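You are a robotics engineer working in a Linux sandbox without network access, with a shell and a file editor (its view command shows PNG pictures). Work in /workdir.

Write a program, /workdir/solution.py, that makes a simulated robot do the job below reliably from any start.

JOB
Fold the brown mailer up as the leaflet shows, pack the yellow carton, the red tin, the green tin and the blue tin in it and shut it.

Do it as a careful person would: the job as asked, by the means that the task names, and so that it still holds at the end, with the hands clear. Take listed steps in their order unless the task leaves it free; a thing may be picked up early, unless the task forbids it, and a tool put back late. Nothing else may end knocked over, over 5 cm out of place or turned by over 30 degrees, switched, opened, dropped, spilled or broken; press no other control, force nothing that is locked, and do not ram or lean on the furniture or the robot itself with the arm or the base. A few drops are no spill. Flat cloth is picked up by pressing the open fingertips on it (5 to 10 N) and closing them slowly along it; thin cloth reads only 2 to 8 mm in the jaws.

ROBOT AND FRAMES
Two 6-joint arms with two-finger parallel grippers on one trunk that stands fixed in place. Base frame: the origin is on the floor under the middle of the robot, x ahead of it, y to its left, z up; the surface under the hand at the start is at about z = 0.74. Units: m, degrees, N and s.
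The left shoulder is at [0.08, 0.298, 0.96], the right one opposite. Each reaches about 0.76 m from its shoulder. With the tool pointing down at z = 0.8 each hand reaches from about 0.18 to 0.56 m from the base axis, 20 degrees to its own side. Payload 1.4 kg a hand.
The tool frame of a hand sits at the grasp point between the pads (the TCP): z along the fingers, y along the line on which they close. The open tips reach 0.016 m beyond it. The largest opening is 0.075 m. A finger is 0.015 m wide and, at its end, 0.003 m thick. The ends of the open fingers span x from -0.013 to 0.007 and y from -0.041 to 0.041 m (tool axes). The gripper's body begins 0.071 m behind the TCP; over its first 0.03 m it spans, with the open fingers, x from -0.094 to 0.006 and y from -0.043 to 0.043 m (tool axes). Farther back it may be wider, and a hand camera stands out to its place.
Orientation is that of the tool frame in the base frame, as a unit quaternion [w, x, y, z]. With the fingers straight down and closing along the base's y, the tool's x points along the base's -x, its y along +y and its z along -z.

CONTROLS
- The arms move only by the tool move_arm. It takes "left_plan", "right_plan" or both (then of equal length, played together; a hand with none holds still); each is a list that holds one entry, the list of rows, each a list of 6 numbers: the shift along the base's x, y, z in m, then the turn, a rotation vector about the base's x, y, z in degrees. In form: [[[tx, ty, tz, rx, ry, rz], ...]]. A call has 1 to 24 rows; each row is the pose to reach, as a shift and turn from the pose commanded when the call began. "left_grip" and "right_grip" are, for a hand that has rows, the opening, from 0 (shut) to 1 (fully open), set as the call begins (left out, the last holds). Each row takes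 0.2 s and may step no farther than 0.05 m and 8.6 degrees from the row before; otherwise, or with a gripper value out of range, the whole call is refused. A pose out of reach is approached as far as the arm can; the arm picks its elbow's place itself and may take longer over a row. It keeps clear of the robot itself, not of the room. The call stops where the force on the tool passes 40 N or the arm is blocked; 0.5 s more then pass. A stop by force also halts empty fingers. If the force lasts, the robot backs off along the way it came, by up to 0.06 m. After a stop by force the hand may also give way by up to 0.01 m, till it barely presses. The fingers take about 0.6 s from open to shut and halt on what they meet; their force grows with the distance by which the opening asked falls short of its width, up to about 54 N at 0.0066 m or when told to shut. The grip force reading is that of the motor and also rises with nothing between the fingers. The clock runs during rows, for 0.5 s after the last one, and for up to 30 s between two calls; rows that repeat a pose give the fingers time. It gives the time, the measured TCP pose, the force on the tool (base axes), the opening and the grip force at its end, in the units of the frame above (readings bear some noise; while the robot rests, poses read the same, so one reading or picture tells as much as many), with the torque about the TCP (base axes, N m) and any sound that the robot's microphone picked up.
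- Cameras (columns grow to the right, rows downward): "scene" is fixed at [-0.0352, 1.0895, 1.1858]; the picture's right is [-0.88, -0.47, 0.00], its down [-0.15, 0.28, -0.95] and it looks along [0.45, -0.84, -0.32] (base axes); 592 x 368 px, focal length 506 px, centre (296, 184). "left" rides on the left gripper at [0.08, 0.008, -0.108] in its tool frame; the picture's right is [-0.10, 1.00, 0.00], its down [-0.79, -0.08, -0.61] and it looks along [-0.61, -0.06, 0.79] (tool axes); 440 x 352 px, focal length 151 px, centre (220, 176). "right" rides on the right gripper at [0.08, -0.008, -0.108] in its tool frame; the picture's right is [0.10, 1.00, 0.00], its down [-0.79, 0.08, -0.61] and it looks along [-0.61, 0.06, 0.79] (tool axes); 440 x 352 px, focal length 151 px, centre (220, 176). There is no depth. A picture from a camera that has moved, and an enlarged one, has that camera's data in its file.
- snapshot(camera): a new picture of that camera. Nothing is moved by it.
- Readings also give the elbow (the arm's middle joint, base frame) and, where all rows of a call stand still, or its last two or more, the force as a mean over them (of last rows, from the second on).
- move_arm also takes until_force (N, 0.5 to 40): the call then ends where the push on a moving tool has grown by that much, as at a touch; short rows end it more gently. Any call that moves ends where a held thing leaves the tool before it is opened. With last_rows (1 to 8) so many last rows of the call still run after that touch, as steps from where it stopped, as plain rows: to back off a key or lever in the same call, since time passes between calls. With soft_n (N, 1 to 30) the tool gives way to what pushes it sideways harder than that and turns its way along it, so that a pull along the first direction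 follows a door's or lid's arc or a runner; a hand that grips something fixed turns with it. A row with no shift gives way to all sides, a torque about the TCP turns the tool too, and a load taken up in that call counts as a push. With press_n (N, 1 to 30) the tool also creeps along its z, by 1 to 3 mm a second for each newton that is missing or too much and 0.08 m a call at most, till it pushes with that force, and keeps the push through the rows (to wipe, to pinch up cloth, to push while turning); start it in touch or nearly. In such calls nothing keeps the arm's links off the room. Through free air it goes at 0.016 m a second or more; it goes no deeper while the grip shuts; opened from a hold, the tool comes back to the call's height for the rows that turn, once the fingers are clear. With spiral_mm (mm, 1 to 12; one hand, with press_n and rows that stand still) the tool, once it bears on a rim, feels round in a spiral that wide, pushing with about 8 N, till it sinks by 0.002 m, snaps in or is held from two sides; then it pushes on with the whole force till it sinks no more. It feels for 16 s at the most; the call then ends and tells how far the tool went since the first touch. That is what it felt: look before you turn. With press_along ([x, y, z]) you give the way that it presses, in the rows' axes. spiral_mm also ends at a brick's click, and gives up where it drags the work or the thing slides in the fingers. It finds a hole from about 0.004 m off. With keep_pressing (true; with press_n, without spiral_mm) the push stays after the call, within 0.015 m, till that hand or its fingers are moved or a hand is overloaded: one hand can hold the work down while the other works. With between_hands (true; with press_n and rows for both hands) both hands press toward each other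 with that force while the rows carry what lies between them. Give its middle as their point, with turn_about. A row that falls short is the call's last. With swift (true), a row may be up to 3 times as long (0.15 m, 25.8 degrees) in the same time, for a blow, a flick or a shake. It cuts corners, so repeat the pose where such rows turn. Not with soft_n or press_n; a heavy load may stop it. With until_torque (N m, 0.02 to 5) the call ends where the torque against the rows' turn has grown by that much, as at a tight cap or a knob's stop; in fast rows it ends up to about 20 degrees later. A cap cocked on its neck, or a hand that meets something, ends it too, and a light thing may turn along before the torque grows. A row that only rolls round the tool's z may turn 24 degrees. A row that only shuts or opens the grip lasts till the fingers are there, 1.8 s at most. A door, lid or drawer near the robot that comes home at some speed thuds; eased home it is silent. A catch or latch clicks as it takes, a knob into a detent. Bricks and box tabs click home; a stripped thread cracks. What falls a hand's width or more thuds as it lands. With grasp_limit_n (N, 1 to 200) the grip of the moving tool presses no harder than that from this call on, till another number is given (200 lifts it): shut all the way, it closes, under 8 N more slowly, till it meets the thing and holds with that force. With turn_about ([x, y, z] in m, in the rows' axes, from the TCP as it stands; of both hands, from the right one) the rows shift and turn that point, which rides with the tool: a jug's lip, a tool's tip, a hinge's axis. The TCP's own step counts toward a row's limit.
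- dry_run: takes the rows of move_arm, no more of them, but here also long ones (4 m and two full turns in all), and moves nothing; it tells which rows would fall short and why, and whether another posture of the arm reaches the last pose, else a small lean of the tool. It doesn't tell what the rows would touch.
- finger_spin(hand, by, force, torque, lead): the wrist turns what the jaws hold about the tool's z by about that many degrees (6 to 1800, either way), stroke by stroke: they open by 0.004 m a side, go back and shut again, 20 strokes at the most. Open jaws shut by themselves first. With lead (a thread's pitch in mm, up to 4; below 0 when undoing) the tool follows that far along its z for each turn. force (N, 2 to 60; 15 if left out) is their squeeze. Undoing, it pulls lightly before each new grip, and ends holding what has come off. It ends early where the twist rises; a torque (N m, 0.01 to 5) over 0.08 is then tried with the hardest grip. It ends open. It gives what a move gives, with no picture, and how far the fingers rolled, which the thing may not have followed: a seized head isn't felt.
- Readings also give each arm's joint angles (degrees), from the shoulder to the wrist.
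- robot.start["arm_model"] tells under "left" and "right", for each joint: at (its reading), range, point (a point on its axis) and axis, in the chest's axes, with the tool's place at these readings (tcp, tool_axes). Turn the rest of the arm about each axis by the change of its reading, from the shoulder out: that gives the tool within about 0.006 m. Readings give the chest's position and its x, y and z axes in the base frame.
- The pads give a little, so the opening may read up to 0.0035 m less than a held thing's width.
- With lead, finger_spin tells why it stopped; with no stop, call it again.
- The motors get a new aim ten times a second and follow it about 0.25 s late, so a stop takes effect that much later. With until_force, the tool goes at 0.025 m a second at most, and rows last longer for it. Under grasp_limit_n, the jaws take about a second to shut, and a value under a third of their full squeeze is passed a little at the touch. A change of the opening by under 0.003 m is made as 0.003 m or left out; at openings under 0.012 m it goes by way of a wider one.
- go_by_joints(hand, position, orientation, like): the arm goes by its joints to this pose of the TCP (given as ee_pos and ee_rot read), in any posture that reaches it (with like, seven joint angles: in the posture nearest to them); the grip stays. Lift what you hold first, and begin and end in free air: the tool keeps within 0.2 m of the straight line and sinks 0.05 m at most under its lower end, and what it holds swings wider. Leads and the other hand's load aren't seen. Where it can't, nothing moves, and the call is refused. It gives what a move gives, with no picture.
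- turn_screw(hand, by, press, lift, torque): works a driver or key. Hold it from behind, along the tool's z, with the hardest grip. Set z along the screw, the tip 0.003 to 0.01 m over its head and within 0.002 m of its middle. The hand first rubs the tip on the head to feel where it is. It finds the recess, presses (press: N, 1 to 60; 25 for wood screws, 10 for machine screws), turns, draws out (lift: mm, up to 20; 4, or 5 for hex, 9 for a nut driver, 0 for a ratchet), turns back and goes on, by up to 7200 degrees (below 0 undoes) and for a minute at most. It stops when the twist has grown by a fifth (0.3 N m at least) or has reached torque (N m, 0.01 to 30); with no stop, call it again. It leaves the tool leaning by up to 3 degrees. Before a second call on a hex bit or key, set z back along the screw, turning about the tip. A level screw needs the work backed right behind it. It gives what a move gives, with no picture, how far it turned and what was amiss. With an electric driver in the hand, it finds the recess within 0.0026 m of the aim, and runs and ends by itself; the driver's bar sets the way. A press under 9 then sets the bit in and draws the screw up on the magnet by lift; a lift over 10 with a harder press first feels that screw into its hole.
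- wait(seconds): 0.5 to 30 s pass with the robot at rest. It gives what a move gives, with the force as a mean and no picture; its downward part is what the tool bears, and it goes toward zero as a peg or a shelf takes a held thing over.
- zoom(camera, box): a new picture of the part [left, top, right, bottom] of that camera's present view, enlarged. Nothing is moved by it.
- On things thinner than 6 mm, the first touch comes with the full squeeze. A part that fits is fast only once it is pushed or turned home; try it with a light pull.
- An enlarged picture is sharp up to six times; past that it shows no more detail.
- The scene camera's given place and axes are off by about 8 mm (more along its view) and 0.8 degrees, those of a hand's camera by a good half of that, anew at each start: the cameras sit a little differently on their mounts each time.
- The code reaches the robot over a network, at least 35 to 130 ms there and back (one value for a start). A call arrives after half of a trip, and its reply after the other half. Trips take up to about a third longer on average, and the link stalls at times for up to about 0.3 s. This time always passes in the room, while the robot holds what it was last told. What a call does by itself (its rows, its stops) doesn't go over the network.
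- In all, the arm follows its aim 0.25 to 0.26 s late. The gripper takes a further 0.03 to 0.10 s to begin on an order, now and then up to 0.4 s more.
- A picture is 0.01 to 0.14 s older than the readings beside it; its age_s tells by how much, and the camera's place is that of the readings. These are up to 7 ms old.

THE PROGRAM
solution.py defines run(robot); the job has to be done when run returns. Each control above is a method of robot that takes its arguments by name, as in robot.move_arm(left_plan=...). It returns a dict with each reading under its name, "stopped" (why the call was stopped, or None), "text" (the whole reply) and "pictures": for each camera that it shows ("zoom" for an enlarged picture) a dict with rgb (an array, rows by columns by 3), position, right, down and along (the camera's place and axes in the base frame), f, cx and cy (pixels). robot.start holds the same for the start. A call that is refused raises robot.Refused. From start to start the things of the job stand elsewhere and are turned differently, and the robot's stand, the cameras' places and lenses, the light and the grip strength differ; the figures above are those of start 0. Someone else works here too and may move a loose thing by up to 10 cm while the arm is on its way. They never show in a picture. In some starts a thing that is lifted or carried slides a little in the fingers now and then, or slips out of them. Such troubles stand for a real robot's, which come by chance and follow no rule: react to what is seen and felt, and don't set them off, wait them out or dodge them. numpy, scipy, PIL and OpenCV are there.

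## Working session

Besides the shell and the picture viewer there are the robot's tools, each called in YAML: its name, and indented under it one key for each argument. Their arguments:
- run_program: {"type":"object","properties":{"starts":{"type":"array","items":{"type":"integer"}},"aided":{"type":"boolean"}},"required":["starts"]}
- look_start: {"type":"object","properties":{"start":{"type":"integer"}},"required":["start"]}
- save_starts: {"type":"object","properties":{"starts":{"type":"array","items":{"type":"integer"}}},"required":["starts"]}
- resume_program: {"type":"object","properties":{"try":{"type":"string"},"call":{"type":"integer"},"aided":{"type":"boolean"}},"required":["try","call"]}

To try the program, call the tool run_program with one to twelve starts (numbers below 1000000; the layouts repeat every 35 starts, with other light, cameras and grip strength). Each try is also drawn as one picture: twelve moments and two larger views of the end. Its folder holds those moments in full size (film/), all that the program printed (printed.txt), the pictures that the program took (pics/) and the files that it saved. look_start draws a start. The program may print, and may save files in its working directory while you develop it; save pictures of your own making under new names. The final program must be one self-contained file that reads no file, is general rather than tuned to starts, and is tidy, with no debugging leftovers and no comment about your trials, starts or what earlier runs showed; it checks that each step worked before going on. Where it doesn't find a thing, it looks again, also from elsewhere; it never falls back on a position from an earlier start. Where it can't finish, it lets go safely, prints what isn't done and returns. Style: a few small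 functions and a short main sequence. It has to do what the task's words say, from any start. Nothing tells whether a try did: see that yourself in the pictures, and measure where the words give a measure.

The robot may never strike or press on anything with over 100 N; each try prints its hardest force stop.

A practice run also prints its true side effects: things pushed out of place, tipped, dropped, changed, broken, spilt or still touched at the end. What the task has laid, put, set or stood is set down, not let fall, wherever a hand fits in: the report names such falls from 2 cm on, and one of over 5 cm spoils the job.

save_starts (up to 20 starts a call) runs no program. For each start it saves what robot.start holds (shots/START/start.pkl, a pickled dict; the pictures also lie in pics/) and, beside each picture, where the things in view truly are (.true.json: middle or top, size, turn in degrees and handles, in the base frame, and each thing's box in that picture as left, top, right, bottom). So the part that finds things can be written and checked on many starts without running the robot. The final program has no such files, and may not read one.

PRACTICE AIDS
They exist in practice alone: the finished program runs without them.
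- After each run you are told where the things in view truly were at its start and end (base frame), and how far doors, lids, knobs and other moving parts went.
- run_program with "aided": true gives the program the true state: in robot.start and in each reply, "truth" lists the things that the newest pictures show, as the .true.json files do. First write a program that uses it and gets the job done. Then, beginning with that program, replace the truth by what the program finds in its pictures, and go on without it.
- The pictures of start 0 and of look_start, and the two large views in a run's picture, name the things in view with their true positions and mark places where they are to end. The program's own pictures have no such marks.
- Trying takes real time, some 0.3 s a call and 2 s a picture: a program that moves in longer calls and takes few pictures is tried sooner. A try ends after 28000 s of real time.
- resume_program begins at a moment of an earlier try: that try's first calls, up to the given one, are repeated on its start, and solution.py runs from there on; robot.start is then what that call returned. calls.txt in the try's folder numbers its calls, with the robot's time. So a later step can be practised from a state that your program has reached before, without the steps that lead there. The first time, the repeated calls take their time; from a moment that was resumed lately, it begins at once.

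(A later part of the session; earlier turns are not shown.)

run_program:
  starts: [105,43,44,45,46,47,48,49,50,52,53,54]
  aided: true

```text
start 105: the program ran to its end; ended at 2205 s after 1227 calls; force stops 0; side effects: none; picture: runs/101_start105/film.png
truly, at the start (base frame, m): brown mailer middle [0.394, 0.09, 0.741], turned -101.0 degrees; yellow carton middle [0.201, -0.098, 0.751], turned 2.0 degrees; brown mailer inside top [0.398, 0.089, 0.743], turned -101.0 degrees; red tin middle [0.266, 0.393, 0.75], turned 20.0 degrees; green tin middle [0.445, 0.396, 0.75], turned -23.0 degrees; blue tin middle [0.204, -0.244, 0.75], turned 75.0 degrees; brown mailer right front ear middle [0.277, -0.018, 0.741], turned to -0.0 degrees (shut 90.0, open 0.0); brown mailer right outer wall middle [0.369, -0.044, 0.741], turned to 0.0 degrees (shut 90.0, open 0.0); brown mailer right wall top middle [0.362, -0.079, 0.741], turned to 0.0 degrees (shut 90.0, open 0.0); brown mailer right inner wall middle [0.355, -0.113, 0.741], turned to 0.0 degrees (shut 90.0, open 0.0); brown mailer front wall middle [0.3, 0.108, 0.741], turned to 0.0 degrees (shut 90.0, open 0.0); brown mailer left front ear middle [0.325, 0.234, 0.741], turned to -0.0 degrees (shut 90.0, open 0.0); brown mailer right back ear middle [0.464, -0.054, 0.741], turned to 0.0 degrees (shut 90.0, open 0.0); brown mailer left outer wall middle [0.42, 0.224, 0.741], turned to 0.0 degrees (shut 90.0, open 0.0); brown mailer left wall top middle [0.427, 0.259, 0.741], turned to 0.0 degrees (shut 90.0, open 0.0); brown mailer left inner wall middle [0.434, 0.293, 0.741], turned to 0.0 degrees (shut 90.0, open 0.0)
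truly, at the end (base frame, m): brown mailer middle [0.349, -0.024, 0.741], turned -131.0 degrees; brown mailer left wall top middle [0.415, 0.051, 0.806], turned to 91.5 degrees (shut 90.0, open 0.0); brown mailer right wall top middle [0.282, -0.099, 0.806], turned to 92.7 degrees (shut 90.0, open 0.0); brown mailer left lid wing middle [0.409, 0.044, 0.78], turned to 93.0 degrees (shut 90.0, open 0.0); brown mailer left outer wall middle [0.417, 0.054, 0.774], turned to 89.6 degrees (shut 90.0, open 0.0); brown mailer left inner wall middle [0.412, 0.049, 0.774], turned to 87.8 degrees (shut 90.0, open 0.0); brown mailer right lid wing middle [0.288, -0.093, 0.78], turned to 89.5 degrees (shut 90.0, open 0.0); brown mailer right outer wall middle [0.28, -0.101, 0.774], turned to 89.6 degrees (shut 90.0, open 0.0); brown mailer right inner wall middle [0.285, -0.096, 0.774], turned to 86.7 degrees (shut 90.0, open 0.0); brown mailer back wall middle [0.396, -0.066, 0.774], turned to 91.2 degrees (shut 90.0, open 0.0); brown mailer lid middle [0.349, -0.024, 0.804], turned to 90.9 degrees (shut 90.0, open 0.0); brown mailer front wall middle [0.3, 0.019, 0.774], turned to 89.2 degrees (shut 90.0, open 0.0); brown mailer tuck flap middle [0.303, 0.017, 0.773], turned to 88.7 degrees (shut 90.0, open 0.0)
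truly, parts that move: brown mailer right front ear turns from 90 (shut) to 0 (open) degrees: -0 at the start, -29 to 148 on the way, 89.6 at the end; brown mailer right outer wall turns from 90 (shut) to 0 (open) degrees: 0 at the start, -0.2 to 90.4 on the way, 89.6 at the end; brown mailer right wall top turns from 90 (shut) to 0 (open) degrees: 0 at the start, -0.2 to 99.5 on the way, 92.7 at the end; brown mailer right inner wall turns from 90 (shut) to 0 (open) degrees: 0 at the start, -0.1 to 104.4 on the way, 86.7 at the end; brown mailer front wall turns from 90 (shut) to 0 (open) degrees: 0 at the start, 0 to 153.3 on the way, 89.2 at the end; brown mailer left front ear turns from 90 (shut) to 0 (open) degrees: -0 at the start, -53.2 to 149.8 on the way, 89.6 at the end; brown mailer right back ear turns from 90 (shut) to 0 (open) degrees: 0 at the start, -32.5 to 151.6 on the way, 89.6 at the end; brown mailer left outer wall turns from 90 (shut) to 0 (open) degrees: 0 at the start, -0.2 to 90.4 on the way, 89.6 at the end
end 1227 real 2055 cpu 212

start 43: the program ran to its end; ended at 2222 s after 1234 calls; force stops 0; side effects: none; picture: runs/101_start43/film.png
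truly, at the start (base frame, m): brown mailer middle [0.336, 0.009, 0.741], turned -105.0 degrees; yellow carton middle [0.21, -0.316, 0.751], turned -15.0 degrees; brown mailer inside top [0.339, 0.008, 0.743], turned -105.0 degrees; red tin middle [0.228, 0.318, 0.75], turned -8.0 degrees; green tin middle [0.395, 0.379, 0.75], turned 19.0 degrees; blue tin middle [0.453, -0.342, 0.75], turned 34.0 degrees; brown mailer left wall top middle [0.381, 0.175, 0.741], turned to 0.0 degrees (shut 90.0, open 0.0); brown mailer left outer wall middle [0.372, 0.14, 0.741], turned to 0.0 degrees (shut 90.0, open 0.0); brown mailer left inner wall middle [0.391, 0.209, 0.741], turned to 0.0 degrees (shut 90.0, open 0.0); brown mailer left front ear middle [0.278, 0.159, 0.741], turned to -0.0 degrees (shut 90.0, open 0.0); brown mailer left back ear middle [0.462, 0.108, 0.741], turned to 0.0 degrees (shut 90.0, open 0.0); brown mailer right outer wall middle [0.299, -0.122, 0.741], turned to 0.0 degrees (shut 90.0, open 0.0); brown mailer front wall middle [0.243, 0.035, 0.741], turned to 0.0 degrees (shut 90.0, open 0.0); brown mailer right wall top middle [0.29, -0.156, 0.741], turned to 0.0 degrees (shut 90.0, open 0.0); brown mailer right front ear middle [0.21, -0.089, 0.741], turned to -0.0 degrees (shut 90.0, open 0.0); brown mailer right inner wall middle [0.28, -0.19, 0.741], turned to 0.0 degrees (shut 90.0, open 0.0)
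truly, at the end (base frame, m): brown mailer middle [0.365, -0.015, 0.741], turned -128.0 degrees; brown mailer right wall top middle [0.303, -0.094, 0.806], turned to 92.5 degrees (shut 90.0, open 0.0); brown mailer left wall top middle [0.426, 0.064, 0.806], turned to 91.6 degrees (shut 90.0, open 0.0); brown mailer right lid wing middle [0.308, -0.087, 0.78], turned to 90.7 degrees (shut 90.0, open 0.0); brown mailer right outer wall middle [0.301, -0.096, 0.774], turned to 89.6 degrees (shut 90.0, open 0.0); brown mailer right inner wall middle [0.305, -0.091, 0.774], turned to 86.9 degrees (shut 90.0, open 0.0); brown mailer left lid wing middle [0.421, 0.056, 0.78], turned to 93.5 degrees (shut 90.0, open 0.0); brown mailer left outer wall middle [0.429, 0.067, 0.774], turned to 89.6 degrees (shut 90.0, open 0.0); brown mailer left inner wall middle [0.424, 0.061, 0.774], turned to 87.8 degrees (shut 90.0, open 0.0); brown mailer lid middle [0.365, -0.015, 0.804], turned to 90.9 degrees (shut 90.0, open 0.0); brown mailer back wall middle [0.415, -0.054, 0.774], turned to 91.2 degrees (shut 90.0, open 0.0); brown mailer front wall middle [0.314, 0.025, 0.774], turned to 89.2 degrees (shut 90.0, open 0.0); brown mailer tuck flap middle [0.316, 0.023, 0.773], turned to 88.7 degrees (shut 90.0, open 0.0); leaflet middle [0.59, 0.419, 0.873], turned -94.0 degrees
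truly, parts that move: brown mailer left wall top turns from 90 (shut) to 0 (open) degrees: 0 at the start, -0.8 to 96.9 on the way, 91.6 at the end; brown mailer left outer wall turns from 90 (shut) to 0 (open) degrees: 0 at the start, -0.2 to 90.4 on the way, 89.6 at the end; brown mailer left inner wall turns from 90 (shut) to 0 (open) degrees: 0 at the start, 0 to 106.4 on the way, 87.8 at the end; brown mailer left front ear turns from 90 (shut) to 0 (open) degrees: -0 at the start, -54.1 to 149.9 on the way, 89.6 at the end; brown mailer left back ear turns from 90 (shut) to 0 (open) degrees: 0 at the start, -31.3 to 150.6 on the way, 89.6 at the end; brown mailer right outer wall turns from 90 (shut) to 0 (open) degrees: 0 at the start, -0.3 to 90.4 on the way, 89.6 at the end; brown mailer front wall turns from 90 (shut) to 0 (open) degrees: 0 at the start, 0 to 153.6 on the way, 89.2 at the end; brown mailer right wall top turns from 90 (shut) to 0 (open) degrees: 0 at the start, -2.7 to 98.3 on the way, 92.5 at the end
!!! no plan
!!! NOT DONE pry up the front 242
end 1234 real 2119 cpu 213

start 44: the program ran to its end; ended at 2506 s after 1341 calls; force stops 2, the hardest at 43 N; side effects: none; picture: runs/101_start44/film.png
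truly, at the start (base frame, m): brown mailer middle [0.366, 0.075, 0.741], turned -89.0 degrees; yellow carton middle [0.323, -0.299, 0.751], turned 96.0 degrees; brown mailer inside top [0.37, 0.075, 0.743], turned -89.0 degrees; red tin middle [0.3, 0.374, 0.75], turned -49.0 degrees; green tin middle [0.384, 0.387, 0.75], turned -121.0 degrees; blue tin middle [0.511, -0.189, 0.75], turned -62.0 degrees; brown mailer right front ear middle [0.273, -0.055, 0.741], turned to -0.0 degrees (shut 90.0, open 0.0); brown mailer right outer wall middle [0.368, -0.061, 0.741], turned to 0.0 degrees (shut 90.0, open 0.0); brown mailer right wall top middle [0.369, -0.097, 0.741], turned to 0.0 degrees (shut 90.0, open 0.0); brown mailer front wall middle [0.27, 0.074, 0.741], turned to 0.0 degrees (shut 90.0, open 0.0); brown mailer right inner wall middle [0.369, -0.132, 0.741], turned to 0.0 degrees (shut 90.0, open 0.0); brown mailer left front ear middle [0.269, 0.202, 0.741], turned to -0.0 degrees (shut 90.0, open 0.0); brown mailer right back ear middle [0.463, -0.052, 0.741], turned to 0.0 degrees (shut 90.0, open 0.0); brown mailer left outer wall middle [0.364, 0.211, 0.741], turned to 0.0 degrees (shut 90.0, open 0.0); brown mailer left wall top middle [0.364, 0.247, 0.741], turned to 0.0 degrees (shut 90.0, open 0.0); brown mailer back wall middle [0.463, 0.077, 0.741], turned to -0.0 degrees (shut 90.0, open 0.0)
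truly, at the end (base frame, m): brown mailer middle [0.353, -0.022, 0.741], turned -128.0 degrees; brown mailer right wall top middle [0.292, -0.101, 0.806], turned to 92.0 degrees (shut 90.0, open 0.0); brown mailer left wall top middle [0.415, 0.058, 0.806], turned to 92.6 degrees (shut 90.0, open 0.0); brown mailer left front ear middle [0.386, 0.08, 0.773], turned to 89.6 degrees (shut 90.0, open 0.0); brown mailer front wall middle [0.302, 0.018, 0.774], turned to 89.2 degrees (shut 90.0, open 0.0); brown mailer tuck flap middle [0.305, 0.016, 0.773], turned to 88.7 degrees (shut 90.0, open 0.0); brown mailer right lid wing middle [0.298, -0.093, 0.78], turned to 93.6 degrees (shut 90.0, open 0.0); brown mailer right outer wall middle [0.29, -0.104, 0.774], turned to 89.6 degrees (shut 90.0, open 0.0); brown mailer right inner wall middle [0.295, -0.098, 0.774], turned to 87.4 degrees (shut 90.0, open 0.0); brown mailer left lid wing middle [0.409, 0.05, 0.78], turned to 92.7 degrees (shut 90.0, open 0.0); brown mailer lid middle [0.354, -0.022, 0.804], turned to 90.9 degrees (shut 90.0, open 0.0); brown mailer left inner wall middle [0.412, 0.055, 0.774], turned to 86.8 degrees (shut 90.0, open 0.0); brown mailer left outer wall middle [0.417, 0.06, 0.774], turned to 89.6 degrees (shut 90.0, open 0.0); brown mailer back wall middle [0.404, -0.06, 0.774], turned to 91.2 degrees (shut 90.0, open 0.0)
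truly, parts that move: brown mailer right front ear turns from 90 (shut) to 0 (open) degrees: -0 at the start, -55.3 to 158.3 on the way, 89.6 at the end; brown mailer right outer wall turns from 90 (shut) to 0 (open) degrees: 0 at the start, -0.2 to 90.5 on the way, 89.6 at the end; brown mailer right wall top turns from 90 (shut) to 0 (open) degrees: 0 at the start, -1.7 to 98.3 on the way, 92 at the end; brown mailer front wall turns from 90 (shut) to 0 (open) degrees: 0 at the start, 0 to 153.9 on the way, 89.2 at the end; brown mailer right inner wall turns from 90 (shut) to 0 (open) degrees: 0 at the start, 0 to 110.7 on the way, 87.4 at the end; brown mailer left front ear turns from 90 (shut) to 0 (open) degrees: -0 at the start, -55.3 to 152.2 on the way, 89.6 at the end; brown mailer right back ear turns from 90 (shut) to 0 (open) degrees: 0 at the start, -37.1 to 152.3 on the way, 89.6 at the end; brown mailer left outer wall turns from 90 (shut) to 0 (open) degrees: 0 at the start, -1 to 90.5 on the way, 89.6 at the end
STOP 291 stopped in row 2 (right hand): the force on the tool passed its limit at 40 N (th
!!! withdraw left Failed('a hand bumped into something')
!!! NOT DONE fold up the front wall 300
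STOP 554 stopped in row 3 (right hand): the force on the tool passed its limit at 43 N (th
!!! withdraw right Failed('a hand bumped into something')
!!! NOT DONE pry up the right inner 562
STOP 962 stopped in row 2 (right hand): the held thing left the tool; the commanded pose i
STOP 1057 stopped in row 6 (left hand): the held thing left the tool; the commanded pose i
end 1341 real 2245 cpu 220

start 45: the program ran to its end; ended at 2319 s after 1289 calls; force stops 0; side effects: none; picture: runs/101_start45/film.png
truly, at the start (base frame, m): brown mailer middle [0.449, 0.02, 0.741], turned -98.0 degrees; yellow carton middle [0.553, -0.351, 0.751], turned -172.0 degrees; brown mailer inside top [0.453, 0.02, 0.743], turned -98.0 degrees; red tin middle [0.322, 0.293, 0.75], turned 35.0 degrees; green tin middle [0.507, 0.404, 0.75], turned -163.0 degrees; blue tin middle [0.302, -0.232, 0.75], turned 132.0 degrees; brown mailer right inner wall middle [0.42, -0.185, 0.741], turned to 0.0 degrees (shut 90.0, open 0.0); brown mailer right wall top middle [0.425, -0.15, 0.741], turned to 0.0 degrees (shut 90.0, open 0.0); brown mailer left front ear middle [0.372, 0.161, 0.741], turned to -0.0 degrees (shut 90.0, open 0.0); brown mailer right front ear middle [0.337, -0.094, 0.741], turned to -0.0 degrees (shut 90.0, open 0.0); brown mailer right outer wall middle [0.43, -0.115, 0.741], turned to 0.0 degrees (shut 90.0, open 0.0); brown mailer front wall middle [0.353, 0.034, 0.741], turned to 0.0 degrees (shut 90.0, open 0.0); brown mailer left outer wall middle [0.468, 0.155, 0.741], turned to 0.0 degrees (shut 90.0, open 0.0); brown mailer right back ear middle [0.525, -0.12, 0.741], turned to 0.0 degrees (shut 90.0, open 0.0); brown mailer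 left wall top middle [0.472, 0.19, 0.741], turned to 0.0 degrees (shut 90.0, open 0.0); brown mailer left inner wall middle [0.477, 0.225, 0.741], turned to 0.0 degrees (shut 90.0, open 0.0)
truly, at the end (base frame, m): brown mailer middle [0.362, -0.029, 0.741], turned -129.0 degrees; brown mailer left wall top middle [0.426, 0.048, 0.806], turned to 91.0 degrees (shut 90.0, open 0.0); brown mailer left front ear middle [0.398, 0.071, 0.773], turned to 89.6 degrees (shut 90.0, open 0.0); brown mailer left lid wing middle [0.421, 0.041, 0.78], turned to 90.6 degrees (shut 90.0, open 0.0); brown mailer lid middle [0.363, -0.03, 0.804], turned to 90.9 degrees (shut 90.0, open 0.0); brown mailer left outer wall middle [0.428, 0.051, 0.774], turned to 89.6 degrees (shut 90.0, open 0.0); brown mailer left inner wall middle [0.424, 0.045, 0.774], turned to 88.3 degrees (shut 90.0, open 0.0); brown mailer front wall middle [0.313, 0.011, 0.774], turned to 89.2 degrees (shut 90.0, open 0.0); brown mailer tuck flap middle [0.315, 0.009, 0.773], turned to 88.7 degrees (shut 90.0, open 0.0); brown mailer right wall top middle [0.299, -0.107, 0.806], turned to 90.8 degrees (shut 90.0, open 0.0); brown mailer right lid wing middle [0.304, -0.101, 0.78], turned to 89.1 degrees (shut 90.0, open 0.0); brown mailer right outer wall middle [0.297, -0.11, 0.774], turned to 89.6 degrees (shut 90.0, open 0.0); brown mailer right inner wall middle [0.301, -0.104, 0.774], turned to 88.6 degrees (shut 90.0, open 0.0); brown mailer back wall middle [0.412, -0.07, 0.774], turned to 91.2 degrees (shut 90.0, open 0.0)
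truly, parts that move: brown mailer right inner wall turns from 90 (shut) to 0 (open) degrees: 0 at the start, 0 to 108.7 on the way, 88.6 at the end; brown mailer right wall top turns from 90 (shut) to 0 (open) degrees: 0 at the start, -0.2 to 97.8 on the way, 90.8 at the end; brown mailer left front ear turns from 90 (shut) to 0 (open) degrees: -0 at the start, -50.2 to 151 on the way, 89.6 at the end; brown mailer right front ear turns from 90 (shut) to 0 (open) degrees: -0 at the start, -27.1 to 151.2 on the way, 89.6 at the end; brown mailer right outer wall turns from 90 (shut) to 0 (open) degrees: 0 at the start, -0.2 to 90.4 on the way, 89.6 at the end; brown mailer front wall turns from 90 (shut) to 0 (open) degrees: 0 at the start, 0 to 152.4 on the way, 89.2 at the end; brown mailer left outer wall turns from 90 (shut) to 0 (open) degrees: 0 at the start, -0.2 to 90.4 on the way, 89.6 at the end; brown mailer right back ear turns from 90 (shut) to 0 (open) degrees: 0 at the start, -32 to 152 on the way, 89.6 at the end
!!! NOT DONE pry up the front 239
STOP 757 stopped in row 4 (left hand): the held thing left the tool; the commanded pose is
STOP 916 stopped in row 2 (right hand): the held thing left the tool; the commanded pose i
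end 1289 real 2154 cpu 214

start 46: the program ran to its end; ended at 2278 s after 1253 calls; force stops 0; side effects: none; picture: runs/101_start46/film.png
truly, at the start (base frame, m): brown mailer middle [0.411, -0.043, 0.741], turned -106.0 degrees; yellow carton middle [0.425, -0.44, 0.751], turned 133.0 degrees; brown mailer inside top [0.415, -0.044, 0.743], turned -106.0 degrees; red tin middle [0.342, 0.206, 0.75], turned -45.0 degrees; green tin middle [0.535, 0.3, 0.75], turned 31.0 degrees; blue tin middle [0.684, -0.27, 0.75], turned 48.0 degrees; brown mailer right front ear middle [0.285, -0.14, 0.741], turned to -0.0 degrees (shut 90.0, open 0.0); brown mailer right outer wall middle [0.374, -0.173, 0.741], turned to 0.0 degrees (shut 90.0, open 0.0); brown mailer right wall top middle [0.364, -0.208, 0.741], turned to 0.0 degrees (shut 90.0, open 0.0); brown mailer right inner wall middle [0.355, -0.242, 0.741], turned to 0.0 degrees (shut 90.0, open 0.0); brown mailer left front ear middle [0.355, 0.107, 0.741], turned to -0.0 degrees (shut 90.0, open 0.0); brown mailer front wall middle [0.319, -0.016, 0.741], turned to 0.0 degrees (shut 90.0, open 0.0); brown mailer right back ear middle [0.468, -0.192, 0.741], turned to 0.0 degrees (shut 90.0, open 0.0); brown mailer left outer wall middle [0.449, 0.088, 0.741], turned to 0.0 degrees (shut 90.0, open 0.0); brown mailer back wall middle [0.504, -0.069, 0.741], turned to -0.0 degrees (shut 90.0, open 0.0); brown mailer left wall top middle [0.459, 0.123, 0.741], turned to 0.0 degrees (shut 90.0, open 0.0)
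truly, at the end (base frame, m): brown mailer middle [0.346, -0.019, 0.741], turned -129.0 degrees; brown mailer left wall top middle [0.409, 0.058, 0.806], turned to 91.5 degrees (shut 90.0, open 0.0); brown mailer left front ear middle [0.381, 0.081, 0.773], turned to 89.6 degrees (shut 90.0, open 0.0); brown mailer left lid wing middle [0.403, 0.05, 0.78], turned to 94.8 degrees (shut 90.0, open 0.0); brown mailer left outer wall middle [0.411, 0.061, 0.774], turned to 89.6 degrees (shut 90.0, open 0.0); brown mailer left inner wall middle [0.407, 0.055, 0.774], turned to 87.8 degrees (shut 90.0, open 0.0); brown mailer right wall top middle [0.282, -0.097, 0.806], turned to 92.5 degrees (shut 90.0, open 0.0); brown mailer lid middle [0.346, -0.02, 0.804], turned to 90.9 degrees (shut 90.0, open 0.0); brown mailer front wall middle [0.296, 0.021, 0.774], turned to 89.2 degrees (shut 90.0, open 0.0); brown mailer tuck flap middle [0.298, 0.02, 0.773], turned to 88.7 degrees (shut 90.0, open 0.0); brown mailer right lid wing middle [0.287, -0.091, 0.78], turned to 89.1 degrees (shut 90.0, open 0.0); brown mailer right outer wall middle [0.28, -0.099, 0.774], turned to 89.6 degrees (shut 90.0, open 0.0); brown mailer right inner wall middle [0.284, -0.094, 0.774], turned to 86.9 degrees (shut 90.0, open 0.0); brown mailer back wall middle [0.395, -0.06, 0.774], turned to 91.2 degrees (shut 90.0, open 0.0)
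truly, parts that move: brown mailer right front ear turns from 90 (shut) to 0 (open) degrees: -0 at the start, -23.7 to 154.5 on the way, 89.6 at the end; brown mailer right outer wall turns from 90 (shut) to 0 (open) degrees: 0 at the start, -0.2 to 90.4 on the way, 89.6 at the end; brown mailer right wall top turns from 90 (shut) to 0 (open) degrees: 0 at the start, -1.8 to 98.5 on the way, 92.5 at the end; brown mailer right inner wall turns from 90 (shut) to 0 (open) degrees: 0 at the start, -0.1 to 106.5 on the way, 86.9 at the end; brown mailer left front ear turns from 90 (shut) to 0 (open) degrees: -0 at the start, -44.9 to 150.2 on the way, 89.6 at the end; brown mailer front wall turns from 90 (shut) to 0 (open) degrees: 0 at the start, 0 to 151 on the way, 89.2 at the end; brown mailer right back ear turns from 90 (shut) to 0 (open) degrees: 0 at the start, -42 to 154.1 on the way, 89.6 at the end; brown mailer left outer wall turns from 90 (shut) to 0 (open) degrees: 0 at the start, -0.4 to 90.4 on the way, 89.6 at the end
!!! NOT DONE lift the lid 248
STOP 716 stopped in row 3 (left hand): the held thing left the tool; the commanded pose is
end 1253 real 1991 cpu 199

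start 47: the program ran to its end; ended at 2263 s after 1242 calls; force stops 0; side effects: none; picture: runs/101_start47/film.png
truly, at the start (base frame, m): brown mailer middle [0.326, -0.021, 0.741], turned -102.0 degrees; yellow carton middle [0.453, -0.303, 0.751], turned -6.0 degrees; brown mailer inside top [0.33, -0.022, 0.743], turned -102.0 degrees; red tin middle [0.269, 0.283, 0.75], turned -12.0 degrees; green tin middle [0.454, 0.36, 0.75], turned 133.0 degrees; blue tin middle [0.249, -0.343, 0.75], turned 82.0 degrees; brown mailer left front ear middle [0.26, 0.125, 0.741], turned to -0.0 degrees (shut 90.0, open 0.0); brown mailer left outer wall middle [0.355, 0.112, 0.741], turned to 0.0 degrees (shut 90.0, open 0.0); brown mailer left wall top middle [0.363, 0.147, 0.741], turned to 0.0 degrees (shut 90.0, open 0.0); brown mailer left inner wall middle [0.37, 0.181, 0.741], turned to 0.0 degrees (shut 90.0, open 0.0); brown mailer right front ear middle [0.205, -0.127, 0.741], turned to -0.0 degrees (shut 90.0, open 0.0); brown mailer left back ear middle [0.446, 0.084, 0.741], turned to 0.0 degrees (shut 90.0, open 0.0); brown mailer right outer wall middle [0.297, -0.154, 0.741], turned to 0.0 degrees (shut 90.0, open 0.0); brown mailer front wall middle [0.232, -0.001, 0.741], turned to 0.0 degrees (shut 90.0, open 0.0); brown mailer right wall top middle [0.289, -0.189, 0.741], turned to 0.0 degrees (shut 90.0, open 0.0); brown mailer right inner wall middle [0.281, -0.224, 0.741], turned to 0.0 degrees (shut 90.0, open 0.0)
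truly, at the end (base frame, m): brown mailer middle [0.363, -0.022, 0.741], turned -129.0 degrees; brown mailer left wall top middle [0.426, 0.056, 0.806], turned to 92.3 degrees (shut 90.0, open 0.0); brown mailer left outer wall middle [0.428, 0.058, 0.774], turned to 89.6 degrees (shut 90.0, open 0.0); brown mailer left lid wing middle [0.42, 0.048, 0.78], turned to 93.8 degrees (shut 90.0, open 0.0); brown mailer left inner wall middle [0.424, 0.053, 0.774], turned to 87.1 degrees (shut 90.0, open 0.0); brown mailer right wall top middle [0.3, -0.1, 0.806], turned to 92.9 degrees (shut 90.0, open 0.0); brown mailer right lid wing middle [0.305, -0.093, 0.78], turned to 92.0 degrees (shut 90.0, open 0.0); brown mailer right outer wall middle [0.298, -0.103, 0.774], turned to 89.6 degrees (shut 90.0, open 0.0); brown mailer right inner wall middle [0.302, -0.097, 0.774], turned to 86.5 degrees (shut 90.0, open 0.0); brown mailer lid middle [0.363, -0.022, 0.804], turned to 90.9 degrees (shut 90.0, open 0.0); brown mailer back wall middle [0.412, -0.062, 0.774], turned to 91.2 degrees (shut 90.0, open 0.0); brown mailer front wall middle [0.313, 0.018, 0.774], turned to 89.2 degrees (shut 90.0, open 0.0); brown mailer tuck flap middle [0.315, 0.017, 0.773], turned to 88.7 degrees (shut 90.0, open 0.0); leaflet middle [0.623, 0.466, 0.873], turned -86.0 degrees
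truly, parts that move: brown mailer left front ear turns from 90 (shut) to 0 (open) degrees: -0 at the start, -48.7 to 153.4 on the way, 89.6 at the end; brown mailer left outer wall turns from 90 (shut) to 0 (open) degrees: 0 at the start, -0.3 to 90.5 on the way, 89.6 at the end; brown mailer left wall top turns from 90 (shut) to 0 (open) degrees: 0 at the start, -2.9 to 98.9 on the way, 92.3 at the end; brown mailer left inner wall turns from 90 (shut) to 0 (open) degrees: 0 at the start, -0.1 to 107.2 on the way, 87.1 at the end; brown mailer right front ear turns from 90 (shut) to 0 (open) degrees: -0 at the start, -48.7 to 154.5 on the way, 89.6 at the end; brown mailer left back ear turns from 90 (shut) to 0 (open) degrees: 0 at the start, -29.5 to 153.9 on the way, 89.6 at the end; brown mailer right outer wall turns from 90 (shut) to 0 (open) degrees: 0 at the start, -0.3 to 90.5 on the way, 89.6 at the end; brown mailer front wall turns from 90 (shut) to 0 (open) degrees: 0 at the start, 0 to 152 on the way, 89.2 at the end
!!! NOT DONE pry up the front 236
!!! NOT DONE pry up the front 261
end 1242 real 2148 cpu 214

start 48: the program ran to its end; ended at 2284 s after 1268 calls; force stops 0; side effects: none; picture: runs/101_start48/film.png
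truly, at the start (base frame, m): brown mailer middle [0.27, 0.081, 0.741], turned -102.0 degrees; yellow carton middle [0.552, -0.126, 0.751], turned 24.0 degrees; brown mailer inside top [0.274, 0.08, 0.743], turned -102.0 degrees; red tin middle [0.342, 0.406, 0.75], turned -31.0 degrees; green tin middle [0.445, 0.379, 0.75], turned 160.0 degrees; blue tin middle [0.306, -0.299, 0.75], turned 116.0 degrees; brown mailer right outer wall middle [0.241, -0.052, 0.741], turned to 0.0 degrees (shut 90.0, open 0.0); brown mailer right wall top middle [0.233, -0.087, 0.741], turned to 0.0 degrees (shut 90.0, open 0.0); brown mailer right back ear middle [0.335, -0.065, 0.741], turned to 0.0 degrees (shut 90.0, open 0.0); brown mailer left outer wall middle [0.299, 0.214, 0.741], turned to 0.0 degrees (shut 90.0, open 0.0); brown mailer left wall top middle [0.307, 0.249, 0.741], turned to 0.0 degrees (shut 90.0, open 0.0); brown mailer right inner wall middle [0.225, -0.121, 0.741], turned to 0.0 degrees (shut 90.0, open 0.0); brown mailer left inner wall middle [0.314, 0.284, 0.741], turned to 0.0 degrees (shut 90.0, open 0.0); brown mailer left back ear middle [0.39, 0.186, 0.741], turned to 0.0 degrees (shut 90.0, open 0.0); brown mailer right front ear middle [0.149, -0.024, 0.741], turned to -0.0 degrees (shut 90.0, open 0.0); brown mailer back wall middle [0.364, 0.06, 0.741], turned to -0.0 degrees (shut 90.0, open 0.0)
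truly, at the end (base frame, m): brown mailer middle [0.363, -0.03, 0.741], turned -130.0 degrees; brown mailer left wall top middle [0.427, 0.047, 0.806], turned to 90.9 degrees (shut 90.0, open 0.0); brown mailer left lid wing middle [0.421, 0.04, 0.78], turned to 94.1 degrees (shut 90.0, open 0.0); brown mailer left outer wall middle [0.429, 0.05, 0.774], turned to 89.6 degrees (shut 90.0, open 0.0); brown mailer left inner wall middle [0.424, 0.044, 0.774], turned to 88.4 degrees (shut 90.0, open 0.0); brown mailer right wall top middle [0.299, -0.107, 0.806], turned to 92.0 degrees (shut 90.0, open 0.0); brown mailer lid middle [0.363, -0.03, 0.804], turned to 90.9 degrees (shut 90.0, open 0.0); brown mailer front wall middle [0.313, 0.012, 0.774], turned to 89.2 degrees (shut 90.0, open 0.0); brown mailer tuck flap middle [0.316, 0.01, 0.773], turned to 88.7 degrees (shut 90.0, open 0.0); brown mailer right lid wing middle [0.305, -0.099, 0.78], turned to 92.8 degrees (shut 90.0, open 0.0); brown mailer right outer wall middle [0.297, -0.109, 0.774], turned to 89.6 degrees (shut 90.0, open 0.0); brown mailer right inner wall middle [0.301, -0.104, 0.774], turned to 87.4 degrees (shut 90.0, open 0.0); brown mailer back wall middle [0.411, -0.07, 0.774], turned to 91.2 degrees (shut 90.0, open 0.0)
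truly, parts that move: brown mailer right outer wall turns from 90 (shut) to 0 (open) degrees: 0 at the start, -0.2 to 90.4 on the way, 89.6 at the end; brown mailer right wall top turns from 90 (shut) to 0 (open) degrees: 0 at the start, -2.9 to 99.3 on the way, 92 at the end; brown mailer right back ear turns from 90 (shut) to 0 (open) degrees: 0 at the start, -36.7 to 153.7 on the way, 89.6 at the end; brown mailer left outer wall turns from 90 (shut) to 0 (open) degrees: 0 at the start, -0.7 to 90.5 on the way, 89.6 at the end; brown mailer left wall top turns from 90 (shut) to 0 (open) degrees: 0 at the start, -3.7 to 94.8 on the way, 90.9 at the end; brown mailer right inner wall turns from 90 (shut) to 0 (open) degrees: 0 at the start, 0 to 110.5 on the way, 87.4 at the end; brown mailer left inner wall turns from 90 (shut) to 0 (open) degrees: 0 at the start, -0.1 to 106.8 on the way, 88.4 at the end; brown mailer left back ear turns from 90 (shut) to 0 (open) degrees: 0 at the start, -36.7 to 156.5 on the way, 89.6 at the end
!!! NOT DONE pry up the front 239
STOP 474 stopped in row 3 (left hand): the held thing left the tool; the commanded pose is
end 1268 real 2154 cpu 212

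start 49: the program ran to its end; ended at 2626 s after 1475 calls; force stops 2, the hardest at 40 N; side effects: none; picture: runs/101_start49/film.png
truly, at the start (base frame, m): brown mailer middle [0.372, 0.043, 0.741], turned -92.0 degrees; yellow carton middle [0.529, -0.175, 0.751], turned -54.0 degrees; brown mailer inside top [0.376, 0.043, 0.743], turned -92.0 degrees; red tin middle [0.313, 0.359, 0.75], turned 120.0 degrees; green tin middle [0.526, 0.245, 0.75], turned -123.0 degrees; blue tin middle [0.27, -0.25, 0.75], turned -76.0 degrees; brown mailer right front ear middle [0.272, -0.082, 0.741], turned to -0.0 degrees (shut 90.0, open 0.0); brown mailer right outer wall middle [0.367, -0.093, 0.741], turned to 0.0 degrees (shut 90.0, open 0.0); brown mailer front wall middle [0.276, 0.047, 0.741], turned to 0.0 degrees (shut 90.0, open 0.0); brown mailer right wall top middle [0.365, -0.129, 0.741], turned to 0.0 degrees (shut 90.0, open 0.0); brown mailer left wall top middle [0.379, 0.215, 0.741], turned to 0.0 degrees (shut 90.0, open 0.0); brown mailer left outer wall middle [0.378, 0.179, 0.741], turned to 0.0 degrees (shut 90.0, open 0.0); brown mailer left inner wall middle [0.381, 0.25, 0.741], turned to 0.0 degrees (shut 90.0, open 0.0); brown mailer left front ear middle [0.282, 0.175, 0.741], turned to -0.0 degrees (shut 90.0, open 0.0); brown mailer right inner wall middle [0.364, -0.164, 0.741], turned to 0.0 degrees (shut 90.0, open 0.0); brown mailer left back ear middle [0.473, 0.168, 0.741], turned to 0.0 degrees (shut 90.0, open 0.0)
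truly, at the end (base frame, m): brown mailer middle [0.356, -0.024, 0.741], turned -129.0 degrees; brown mailer left wall top middle [0.42, 0.053, 0.806], turned to 91.8 degrees (shut 90.0, open 0.0); brown mailer right wall top middle [0.293, -0.102, 0.806], turned to 92.7 degrees (shut 90.0, open 0.0); brown mailer right outer wall middle [0.291, -0.104, 0.774], turned to 89.6 degrees (shut 90.0, open 0.0); brown mailer left lid wing middle [0.414, 0.046, 0.78], turned to 93.9 degrees (shut 90.0, open 0.0); brown mailer right lid wing middle [0.299, -0.095, 0.78], turned to 91.9 degrees (shut 90.0, open 0.0); brown mailer lid middle [0.357, -0.024, 0.804], turned to 90.9 degrees (shut 90.0, open 0.0); brown mailer right inner wall middle [0.296, -0.099, 0.774], turned to 86.6 degrees (shut 90.0, open 0.0); brown mailer front wall middle [0.307, 0.017, 0.774], turned to 89.2 degrees (shut 90.0, open 0.0); brown mailer tuck flap middle [0.309, 0.015, 0.773], turned to 88.7 degrees (shut 90.0, open 0.0); brown mailer left inner wall middle [0.417, 0.051, 0.774], turned to 87.6 degrees (shut 90.0, open 0.0); brown mailer left outer wall middle [0.422, 0.056, 0.774], turned to 89.6 degrees (shut 90.0, open 0.0); brown mailer back wall middle [0.406, -0.064, 0.774], turned to 91.2 degrees (shut 90.0, open 0.0)
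truly, parts that move: brown mailer right front ear turns from 90 (shut) to 0 (open) degrees: -0 at the start, -30.7 to 155 on the way, 89.6 at the end; brown mailer right outer wall turns from 90 (shut) to 0 (open) degrees: 0 at the start, -0.2 to 90.5 on the way, 89.6 at the end; brown mailer front wall turns from 90 (shut) to 0 (open) degrees: 0 at the start, 0 to 154.1 on the way, 89.2 at the end; brown mailer right wall top turns from 90 (shut) to 0 (open) degrees: 0 at the start, -0.9 to 99 on the way, 92.7 at the end; brown mailer left wall top turns from 90 (shut) to 0 (open) degrees: 0 at the start, -2.7 to 96.3 on the way, 91.8 at the end; brown mailer left outer wall turns from 90 (shut) to 0 (open) degrees: 0 at the start, -0.5 to 90.4 on the way, 89.6 at the end; brown mailer left inner wall turns from 90 (shut) to 0 (open) degrees: 0 at the start, -0.1 to 110.1 on the way, 87.6 at the end; brown mailer left front ear turns from 90 (shut) to 0 (open) degrees: -0 at the start, -55.9 to 150.5 on the way, 89.6 at the end
!!! withdraw right Failed('a hand bumped into something')
!!! NOT DONE pry up the right wing 236
!!! NOT DONE pry up the front 289
STOP 303 stopped in row 1 (right hand): the force on the tool passed its limit at 40 N (th
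!!! withdraw right Failed('a hand bumped into something')
!!! NOT DONE pry up the front 310
!!! NOT DONE roll over the right side 1024
!!! NOT DONE roll over the right side 1083
end 1475 real 2610 cpu 378

start 50: the program ran to its end; ended at 2299 s after 1219 calls; force stops 0; side effects: none; picture: runs/101_start50/film.png
truly, at the start (base frame, m): brown mailer middle [0.416, -0.066, 0.741], turned -83.0 degrees; yellow carton middle [0.643, -0.285, 0.751], turned -2.0 degrees; brown mailer inside top [0.42, -0.066, 0.743], turned -83.0 degrees; red tin middle [0.432, 0.281, 0.75], turned 92.0 degrees; green tin middle [0.532, 0.264, 0.75], turned -117.0 degrees; blue tin middle [0.344, -0.382, 0.75], turned 31.0 degrees; brown mailer right front ear middle [0.337, -0.206, 0.741], turned to -0.0 degrees (shut 90.0, open 0.0); brown mailer left front ear middle [0.306, 0.05, 0.741], turned to -0.0 degrees (shut 90.0, open 0.0); brown mailer right outer wall middle [0.432, -0.201, 0.741], turned to 0.0 degrees (shut 90.0, open 0.0); brown mailer left wall top middle [0.395, 0.104, 0.741], turned to 0.0 degrees (shut 90.0, open 0.0); brown mailer left outer wall middle [0.399, 0.069, 0.741], turned to 0.0 degrees (shut 90.0, open 0.0); brown mailer right wall top middle [0.436, -0.237, 0.741], turned to 0.0 degrees (shut 90.0, open 0.0); brown mailer left inner wall middle [0.391, 0.139, 0.741], turned to 0.0 degrees (shut 90.0, open 0.0); brown mailer right inner wall middle [0.441, -0.272, 0.741], turned to 0.0 degrees (shut 90.0, open 0.0); brown mailer front wall middle [0.32, -0.078, 0.741], turned to 0.0 degrees (shut 90.0, open 0.0); brown mailer right back ear middle [0.526, -0.183, 0.741], turned to 0.0 degrees (shut 90.0, open 0.0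)
truly, at the end (base frame, m): brown mailer middle [0.34, -0.021, 0.741], turned -130.0 degrees; brown mailer left wall top middle [0.405, 0.055, 0.806], turned to 90.6 degrees (shut 90.0, open 0.0); brown mailer left front ear middle [0.378, 0.078, 0.773], turned to 89.6 degrees (shut 90.0, open 0.0); brown mailer left outer wall middle [0.407, 0.058, 0.774], turned to 89.6 degrees (shut 90.0, open 0.0); brown mailer left lid wing middle [0.399, 0.048, 0.78], turned to 92.9 degrees (shut 90.0, open 0.0); brown mailer left inner wall middle [0.402, 0.052, 0.774], turned to 88.7 degrees (shut 90.0, open 0.0); brown mailer right wall top middle [0.275, -0.098, 0.806], turned to 92.7 degrees (shut 90.0, open 0.0); brown mailer lid middle [0.34, -0.021, 0.804], turned to 90.9 degrees (shut 90.0, open 0.0); brown mailer right lid wing middle [0.28, -0.091, 0.78], turned to 90.1 degrees (shut 90.0, open 0.0); brown mailer front wall middle [0.291, 0.02, 0.774], turned to 89.2 degrees (shut 90.0, open 0.0); brown mailer right outer wall middle [0.273, -0.1, 0.774], turned to 89.6 degrees (shut 90.0, open 0.0); brown mailer tuck flap middle [0.293, 0.019, 0.773], turned to 88.7 degrees (shut 90.0, open 0.0); brown mailer right inner wall middle [0.277, -0.095, 0.774], turned to 86.7 degrees (shut 90.0, open 0.0); brown mailer back wall middle [0.388, -0.062, 0.774], turned to 91.2 degrees (shut 90.0, open 0.0); leaflet middle [0.72, 0.437, 0.873], turned -86.0 degrees
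truly, parts that move: brown mailer right front ear turns from 90 (shut) to 0 (open) degrees: -0 at the start, -23.6 to 151.9 on the way, 89.6 at the end; brown mailer left front ear turns from 90 (shut) to 0 (open) degrees: -0 at the start, -44.6 to 152.9 on the way, 89.6 at the end; brown mailer right outer wall turns from 90 (shut) to 0 (open) degrees: 0 at the start, -0.2 to 90.4 on the way, 89.6 at the end; brown mailer left wall top turns from 90 (shut) to 0 (open) degrees: 0 at the start, -0.5 to 94.7 on the way, 90.6 at the end; brown mailer left outer wall turns from 90 (shut) to 0 (open) degrees: 0 at the start, -0.2 to 90.4 on the way, 89.6 at the end; brown mailer right wall top turns from 90 (shut) to 0 (open) degrees: 0 at the start, -1.8 to 99.4 on the way, 92.7 at the end; brown mailer left inner wall turns from 90 (shut) to 0 (open) degrees: 0 at the start, -0.1 to 109.9 on the way, 88.7 at the end; brown mailer right inner wall turns from 90 (shut) to 0 (open) degrees: 0 at the start, -0.1 to 108 on the way, 86.7 at the end
STOP 856 stopped in row 2 (right hand): the held thing left the tool; the commanded pose i
end 1219 real 2123 cpu 208

start 52: the program ran to its end; ended at 2232 s after 1272 calls; force stops 0; side effects: none; picture: runs/101_start52/film.png
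truly, at the start (base frame, m): brown mailer middle [0.324, -0.134, 0.741], turned -82.0 degrees; yellow carton middle [0.546, -0.324, 0.751], turned -52.0 degrees; brown mailer inside top [0.328, -0.134, 0.743], turned -82.0 degrees; red tin middle [0.237, 0.205, 0.75], turned -14.0 degrees; green tin middle [0.452, 0.162, 0.75], turned -14.0 degrees; blue tin middle [0.4, -0.45, 0.75], turned -133.0 degrees; brown mailer left inner wall middle [0.294, 0.071, 0.741], turned to 0.0 degrees (shut 90.0, open 0.0); brown mailer left wall top middle [0.299, 0.036, 0.741], turned to 0.0 degrees (shut 90.0, open 0.0); brown mailer right front ear middle [0.248, -0.275, 0.741], turned to -0.0 degrees (shut 90.0, open 0.0); brown mailer left outer wall middle [0.304, 0.0, 0.741], turned to 0.0 degrees (shut 90.0, open 0.0); brown mailer right outer wall middle [0.344, -0.269, 0.741], turned to 0.0 degrees (shut 90.0, open 0.0); brown mailer right wall top middle [0.349, -0.304, 0.741], turned to 0.0 degrees (shut 90.0, open 0.0); brown mailer left front ear middle [0.211, -0.021, 0.741], turned to -0.0 degrees (shut 90.0, open 0.0); brown mailer right inner wall middle [0.354, -0.339, 0.741], turned to 0.0 degrees (shut 90.0, open 0.0); brown mailer left back ear middle [0.399, 0.007, 0.741], turned to 0.0 degrees (shut 90.0, open 0.0); brown mailer front wall middle [0.229, -0.148, 0.741], turned to 0.0 degrees (shut 90.0, open 0.0)
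truly, at the end (base frame, m): brown mailer middle [0.362, -0.035, 0.741], turned -130.0 degrees; brown mailer left wall top middle [0.426, 0.042, 0.807], turned to 89.5 degrees (shut 90.0, open 0.0); brown mailer right wall top middle [0.298, -0.112, 0.806], turned to 92.6 degrees (shut 90.0, open 0.0); brown mailer left front ear middle [0.398, 0.065, 0.773], turned to 89.6 degrees (shut 90.0, open 0.0); brown mailer left lid wing middle [0.42, 0.034, 0.78], turned to 93.4 degrees (shut 90.0, open 0.0); brown mailer left outer wall middle [0.428, 0.044, 0.774], turned to 89.6 degrees (shut 90.0, open 0.0); brown mailer left inner wall middle [0.423, 0.039, 0.775], turned to 89.9 degrees (shut 90.0, open 0.0); brown mailer right lid wing middle [0.303, -0.106, 0.78], turned to 91.1 degrees (shut 90.0, open 0.0); brown mailer right outer wall middle [0.296, -0.115, 0.774], turned to 89.6 degrees (shut 90.0, open 0.0); brown mailer right inner wall middle [0.3, -0.11, 0.774], turned to 86.8 degrees (shut 90.0, open 0.0); brown mailer lid middle [0.362, -0.035, 0.804], turned to 90.9 degrees (shut 90.0, open 0.0); brown mailer back wall middle [0.411, -0.076, 0.774], turned to 91.2 degrees (shut 90.0, open 0.0); brown mailer front wall middle [0.312, 0.006, 0.774], turned to 89.2 degrees (shut 90.0, open 0.0); brown mailer tuck flap middle [0.314, 0.004, 0.773], turned to 88.7 degrees (shut 90.0, open 0.0); leaflet middle [0.69, 0.266, 0.873], turned -89.0 degrees
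truly, parts that move: brown mailer left inner wall turns from 90 (shut) to 0 (open) degrees: 0 at the start, 0 to 108.1 on the way, 89.9 at the end; brown mailer left wall top turns from 90 (shut) to 0 (open) degrees: 0 at the start, -2.6 to 93.2 on the way, 89.5 at the end; brown mailer right front ear turns from 90 (shut) to 0 (open) degrees: -0 at the start, -25.3 to 153 on the way, 89.6 at the end; brown mailer left outer wall turns from 90 (shut) to 0 (open) degrees: 0 at the start, -0.2 to 90.5 on the way, 89.6 at the end; brown mailer right outer wall turns from 90 (shut) to 0 (open) degrees: 0 at the start, -0.2 to 90.4 on the way, 89.6 at the end; brown mailer right wall top turns from 90 (shut) to 0 (open) degrees: 0 at the start, -0.2 to 99.5 on the way, 92.6 at the end; brown mailer left front ear turns from 90 (shut) to 0 (open) degrees: -0 at the start, -47.2 to 154.6 on the way, 89.6 at the end; brown mailer right inner wall turns from 90 (shut) to 0 (open) degrees: 0 at the start, -0.1 to 104.2 on the way, 86.8 at the end
end 1272 real 2340 cpu 350

start 53: the program ran to its end; ended at 2423 s after 1334 calls; force stops 0; side effects: none; picture: runs/101_start53/film.png
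truly, at the start (base frame, m): brown mailer middle [0.406, 0.004, 0.741], turned -104.0 degrees; yellow carton middle [0.454, -0.366, 0.751], turned 128.0 degrees; brown mailer inside top [0.41, 0.003, 0.743], turned -104.0 degrees; red tin middle [0.322, 0.264, 0.75], turned -147.0 degrees; green tin middle [0.525, 0.279, 0.75], turned 77.0 degrees; blue tin middle [0.692, -0.243, 0.75], turned 150.0 degrees; brown mailer left front ear middle [0.345, 0.153, 0.741], turned to -0.0 degrees (shut 90.0, open 0.0); brown mailer front wall middle [0.313, 0.028, 0.741], turned to 0.0 degrees (shut 90.0, open 0.0); brown mailer left outer wall middle [0.44, 0.136, 0.741], turned to 0.0 degrees (shut 90.0, open 0.0); brown mailer left wall top middle [0.448, 0.171, 0.741], turned to 0.0 degrees (shut 90.0, open 0.0); brown mailer right front ear middle [0.282, -0.097, 0.741], turned to -0.0 degrees (shut 90.0, open 0.0); brown mailer left inner wall middle [0.457, 0.205, 0.741], turned to 0.0 degrees (shut 90.0, open 0.0); brown mailer right outer wall middle [0.372, -0.127, 0.741], turned to 0.0 degrees (shut 90.0, open 0.0); brown mailer right wall top middle [0.363, -0.162, 0.741], turned to 0.0 degrees (shut 90.0, open 0.0); brown mailer right inner wall middle [0.355, -0.196, 0.741], turned to 0.0 degrees (shut 90.0, open 0.0); brown mailer left back ear middle [0.53, 0.105, 0.741], turned to 0.0 degrees (shut 90.0, open 0.0)
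truly, at the end (base frame, m): brown mailer middle [0.353, -0.032, 0.741], turned -131.0 degrees; brown mailer left wall top middle [0.418, 0.044, 0.807], turned to 86.0 degrees (shut 90.0, open 0.0); brown mailer right wall top middle [0.287, -0.108, 0.806], turned to 92.0 degrees (shut 90.0, open 0.0); brown mailer right lid wing middle [0.294, -0.101, 0.78], turned to 92.5 degrees (shut 90.0, open 0.0); brown mailer left lid wing middle [0.412, 0.036, 0.78], turned to 93.1 degrees (shut 90.0, open 0.0); brown mailer right outer wall middle [0.285, -0.111, 0.774], turned to 89.6 degrees (shut 90.0, open 0.0); brown mailer left outer wall middle [0.42, 0.046, 0.774], turned to 89.6 degrees (shut 90.0, open 0.0); brown mailer right inner wall middle [0.29, -0.105, 0.774], turned to 87.4 degrees (shut 90.0, open 0.0); brown mailer left inner wall middle [0.416, 0.041, 0.775], turned to 93.4 degrees (shut 90.0, open 0.0); brown mailer lid middle [0.353, -0.032, 0.804], turned to 90.9 degrees (shut 90.0, open 0.0); brown mailer front wall middle [0.304, 0.01, 0.774], turned to 89.2 degrees (shut 90.0, open 0.0); brown mailer back wall middle [0.401, -0.074, 0.774], turned to 91.2 degrees (shut 90.0, open 0.0); brown mailer tuck flap middle [0.306, 0.008, 0.773], turned to 88.7 degrees (shut 90.0, open 0.0); leaflet middle [0.706, 0.325, 0.873], turned -97.0 degrees
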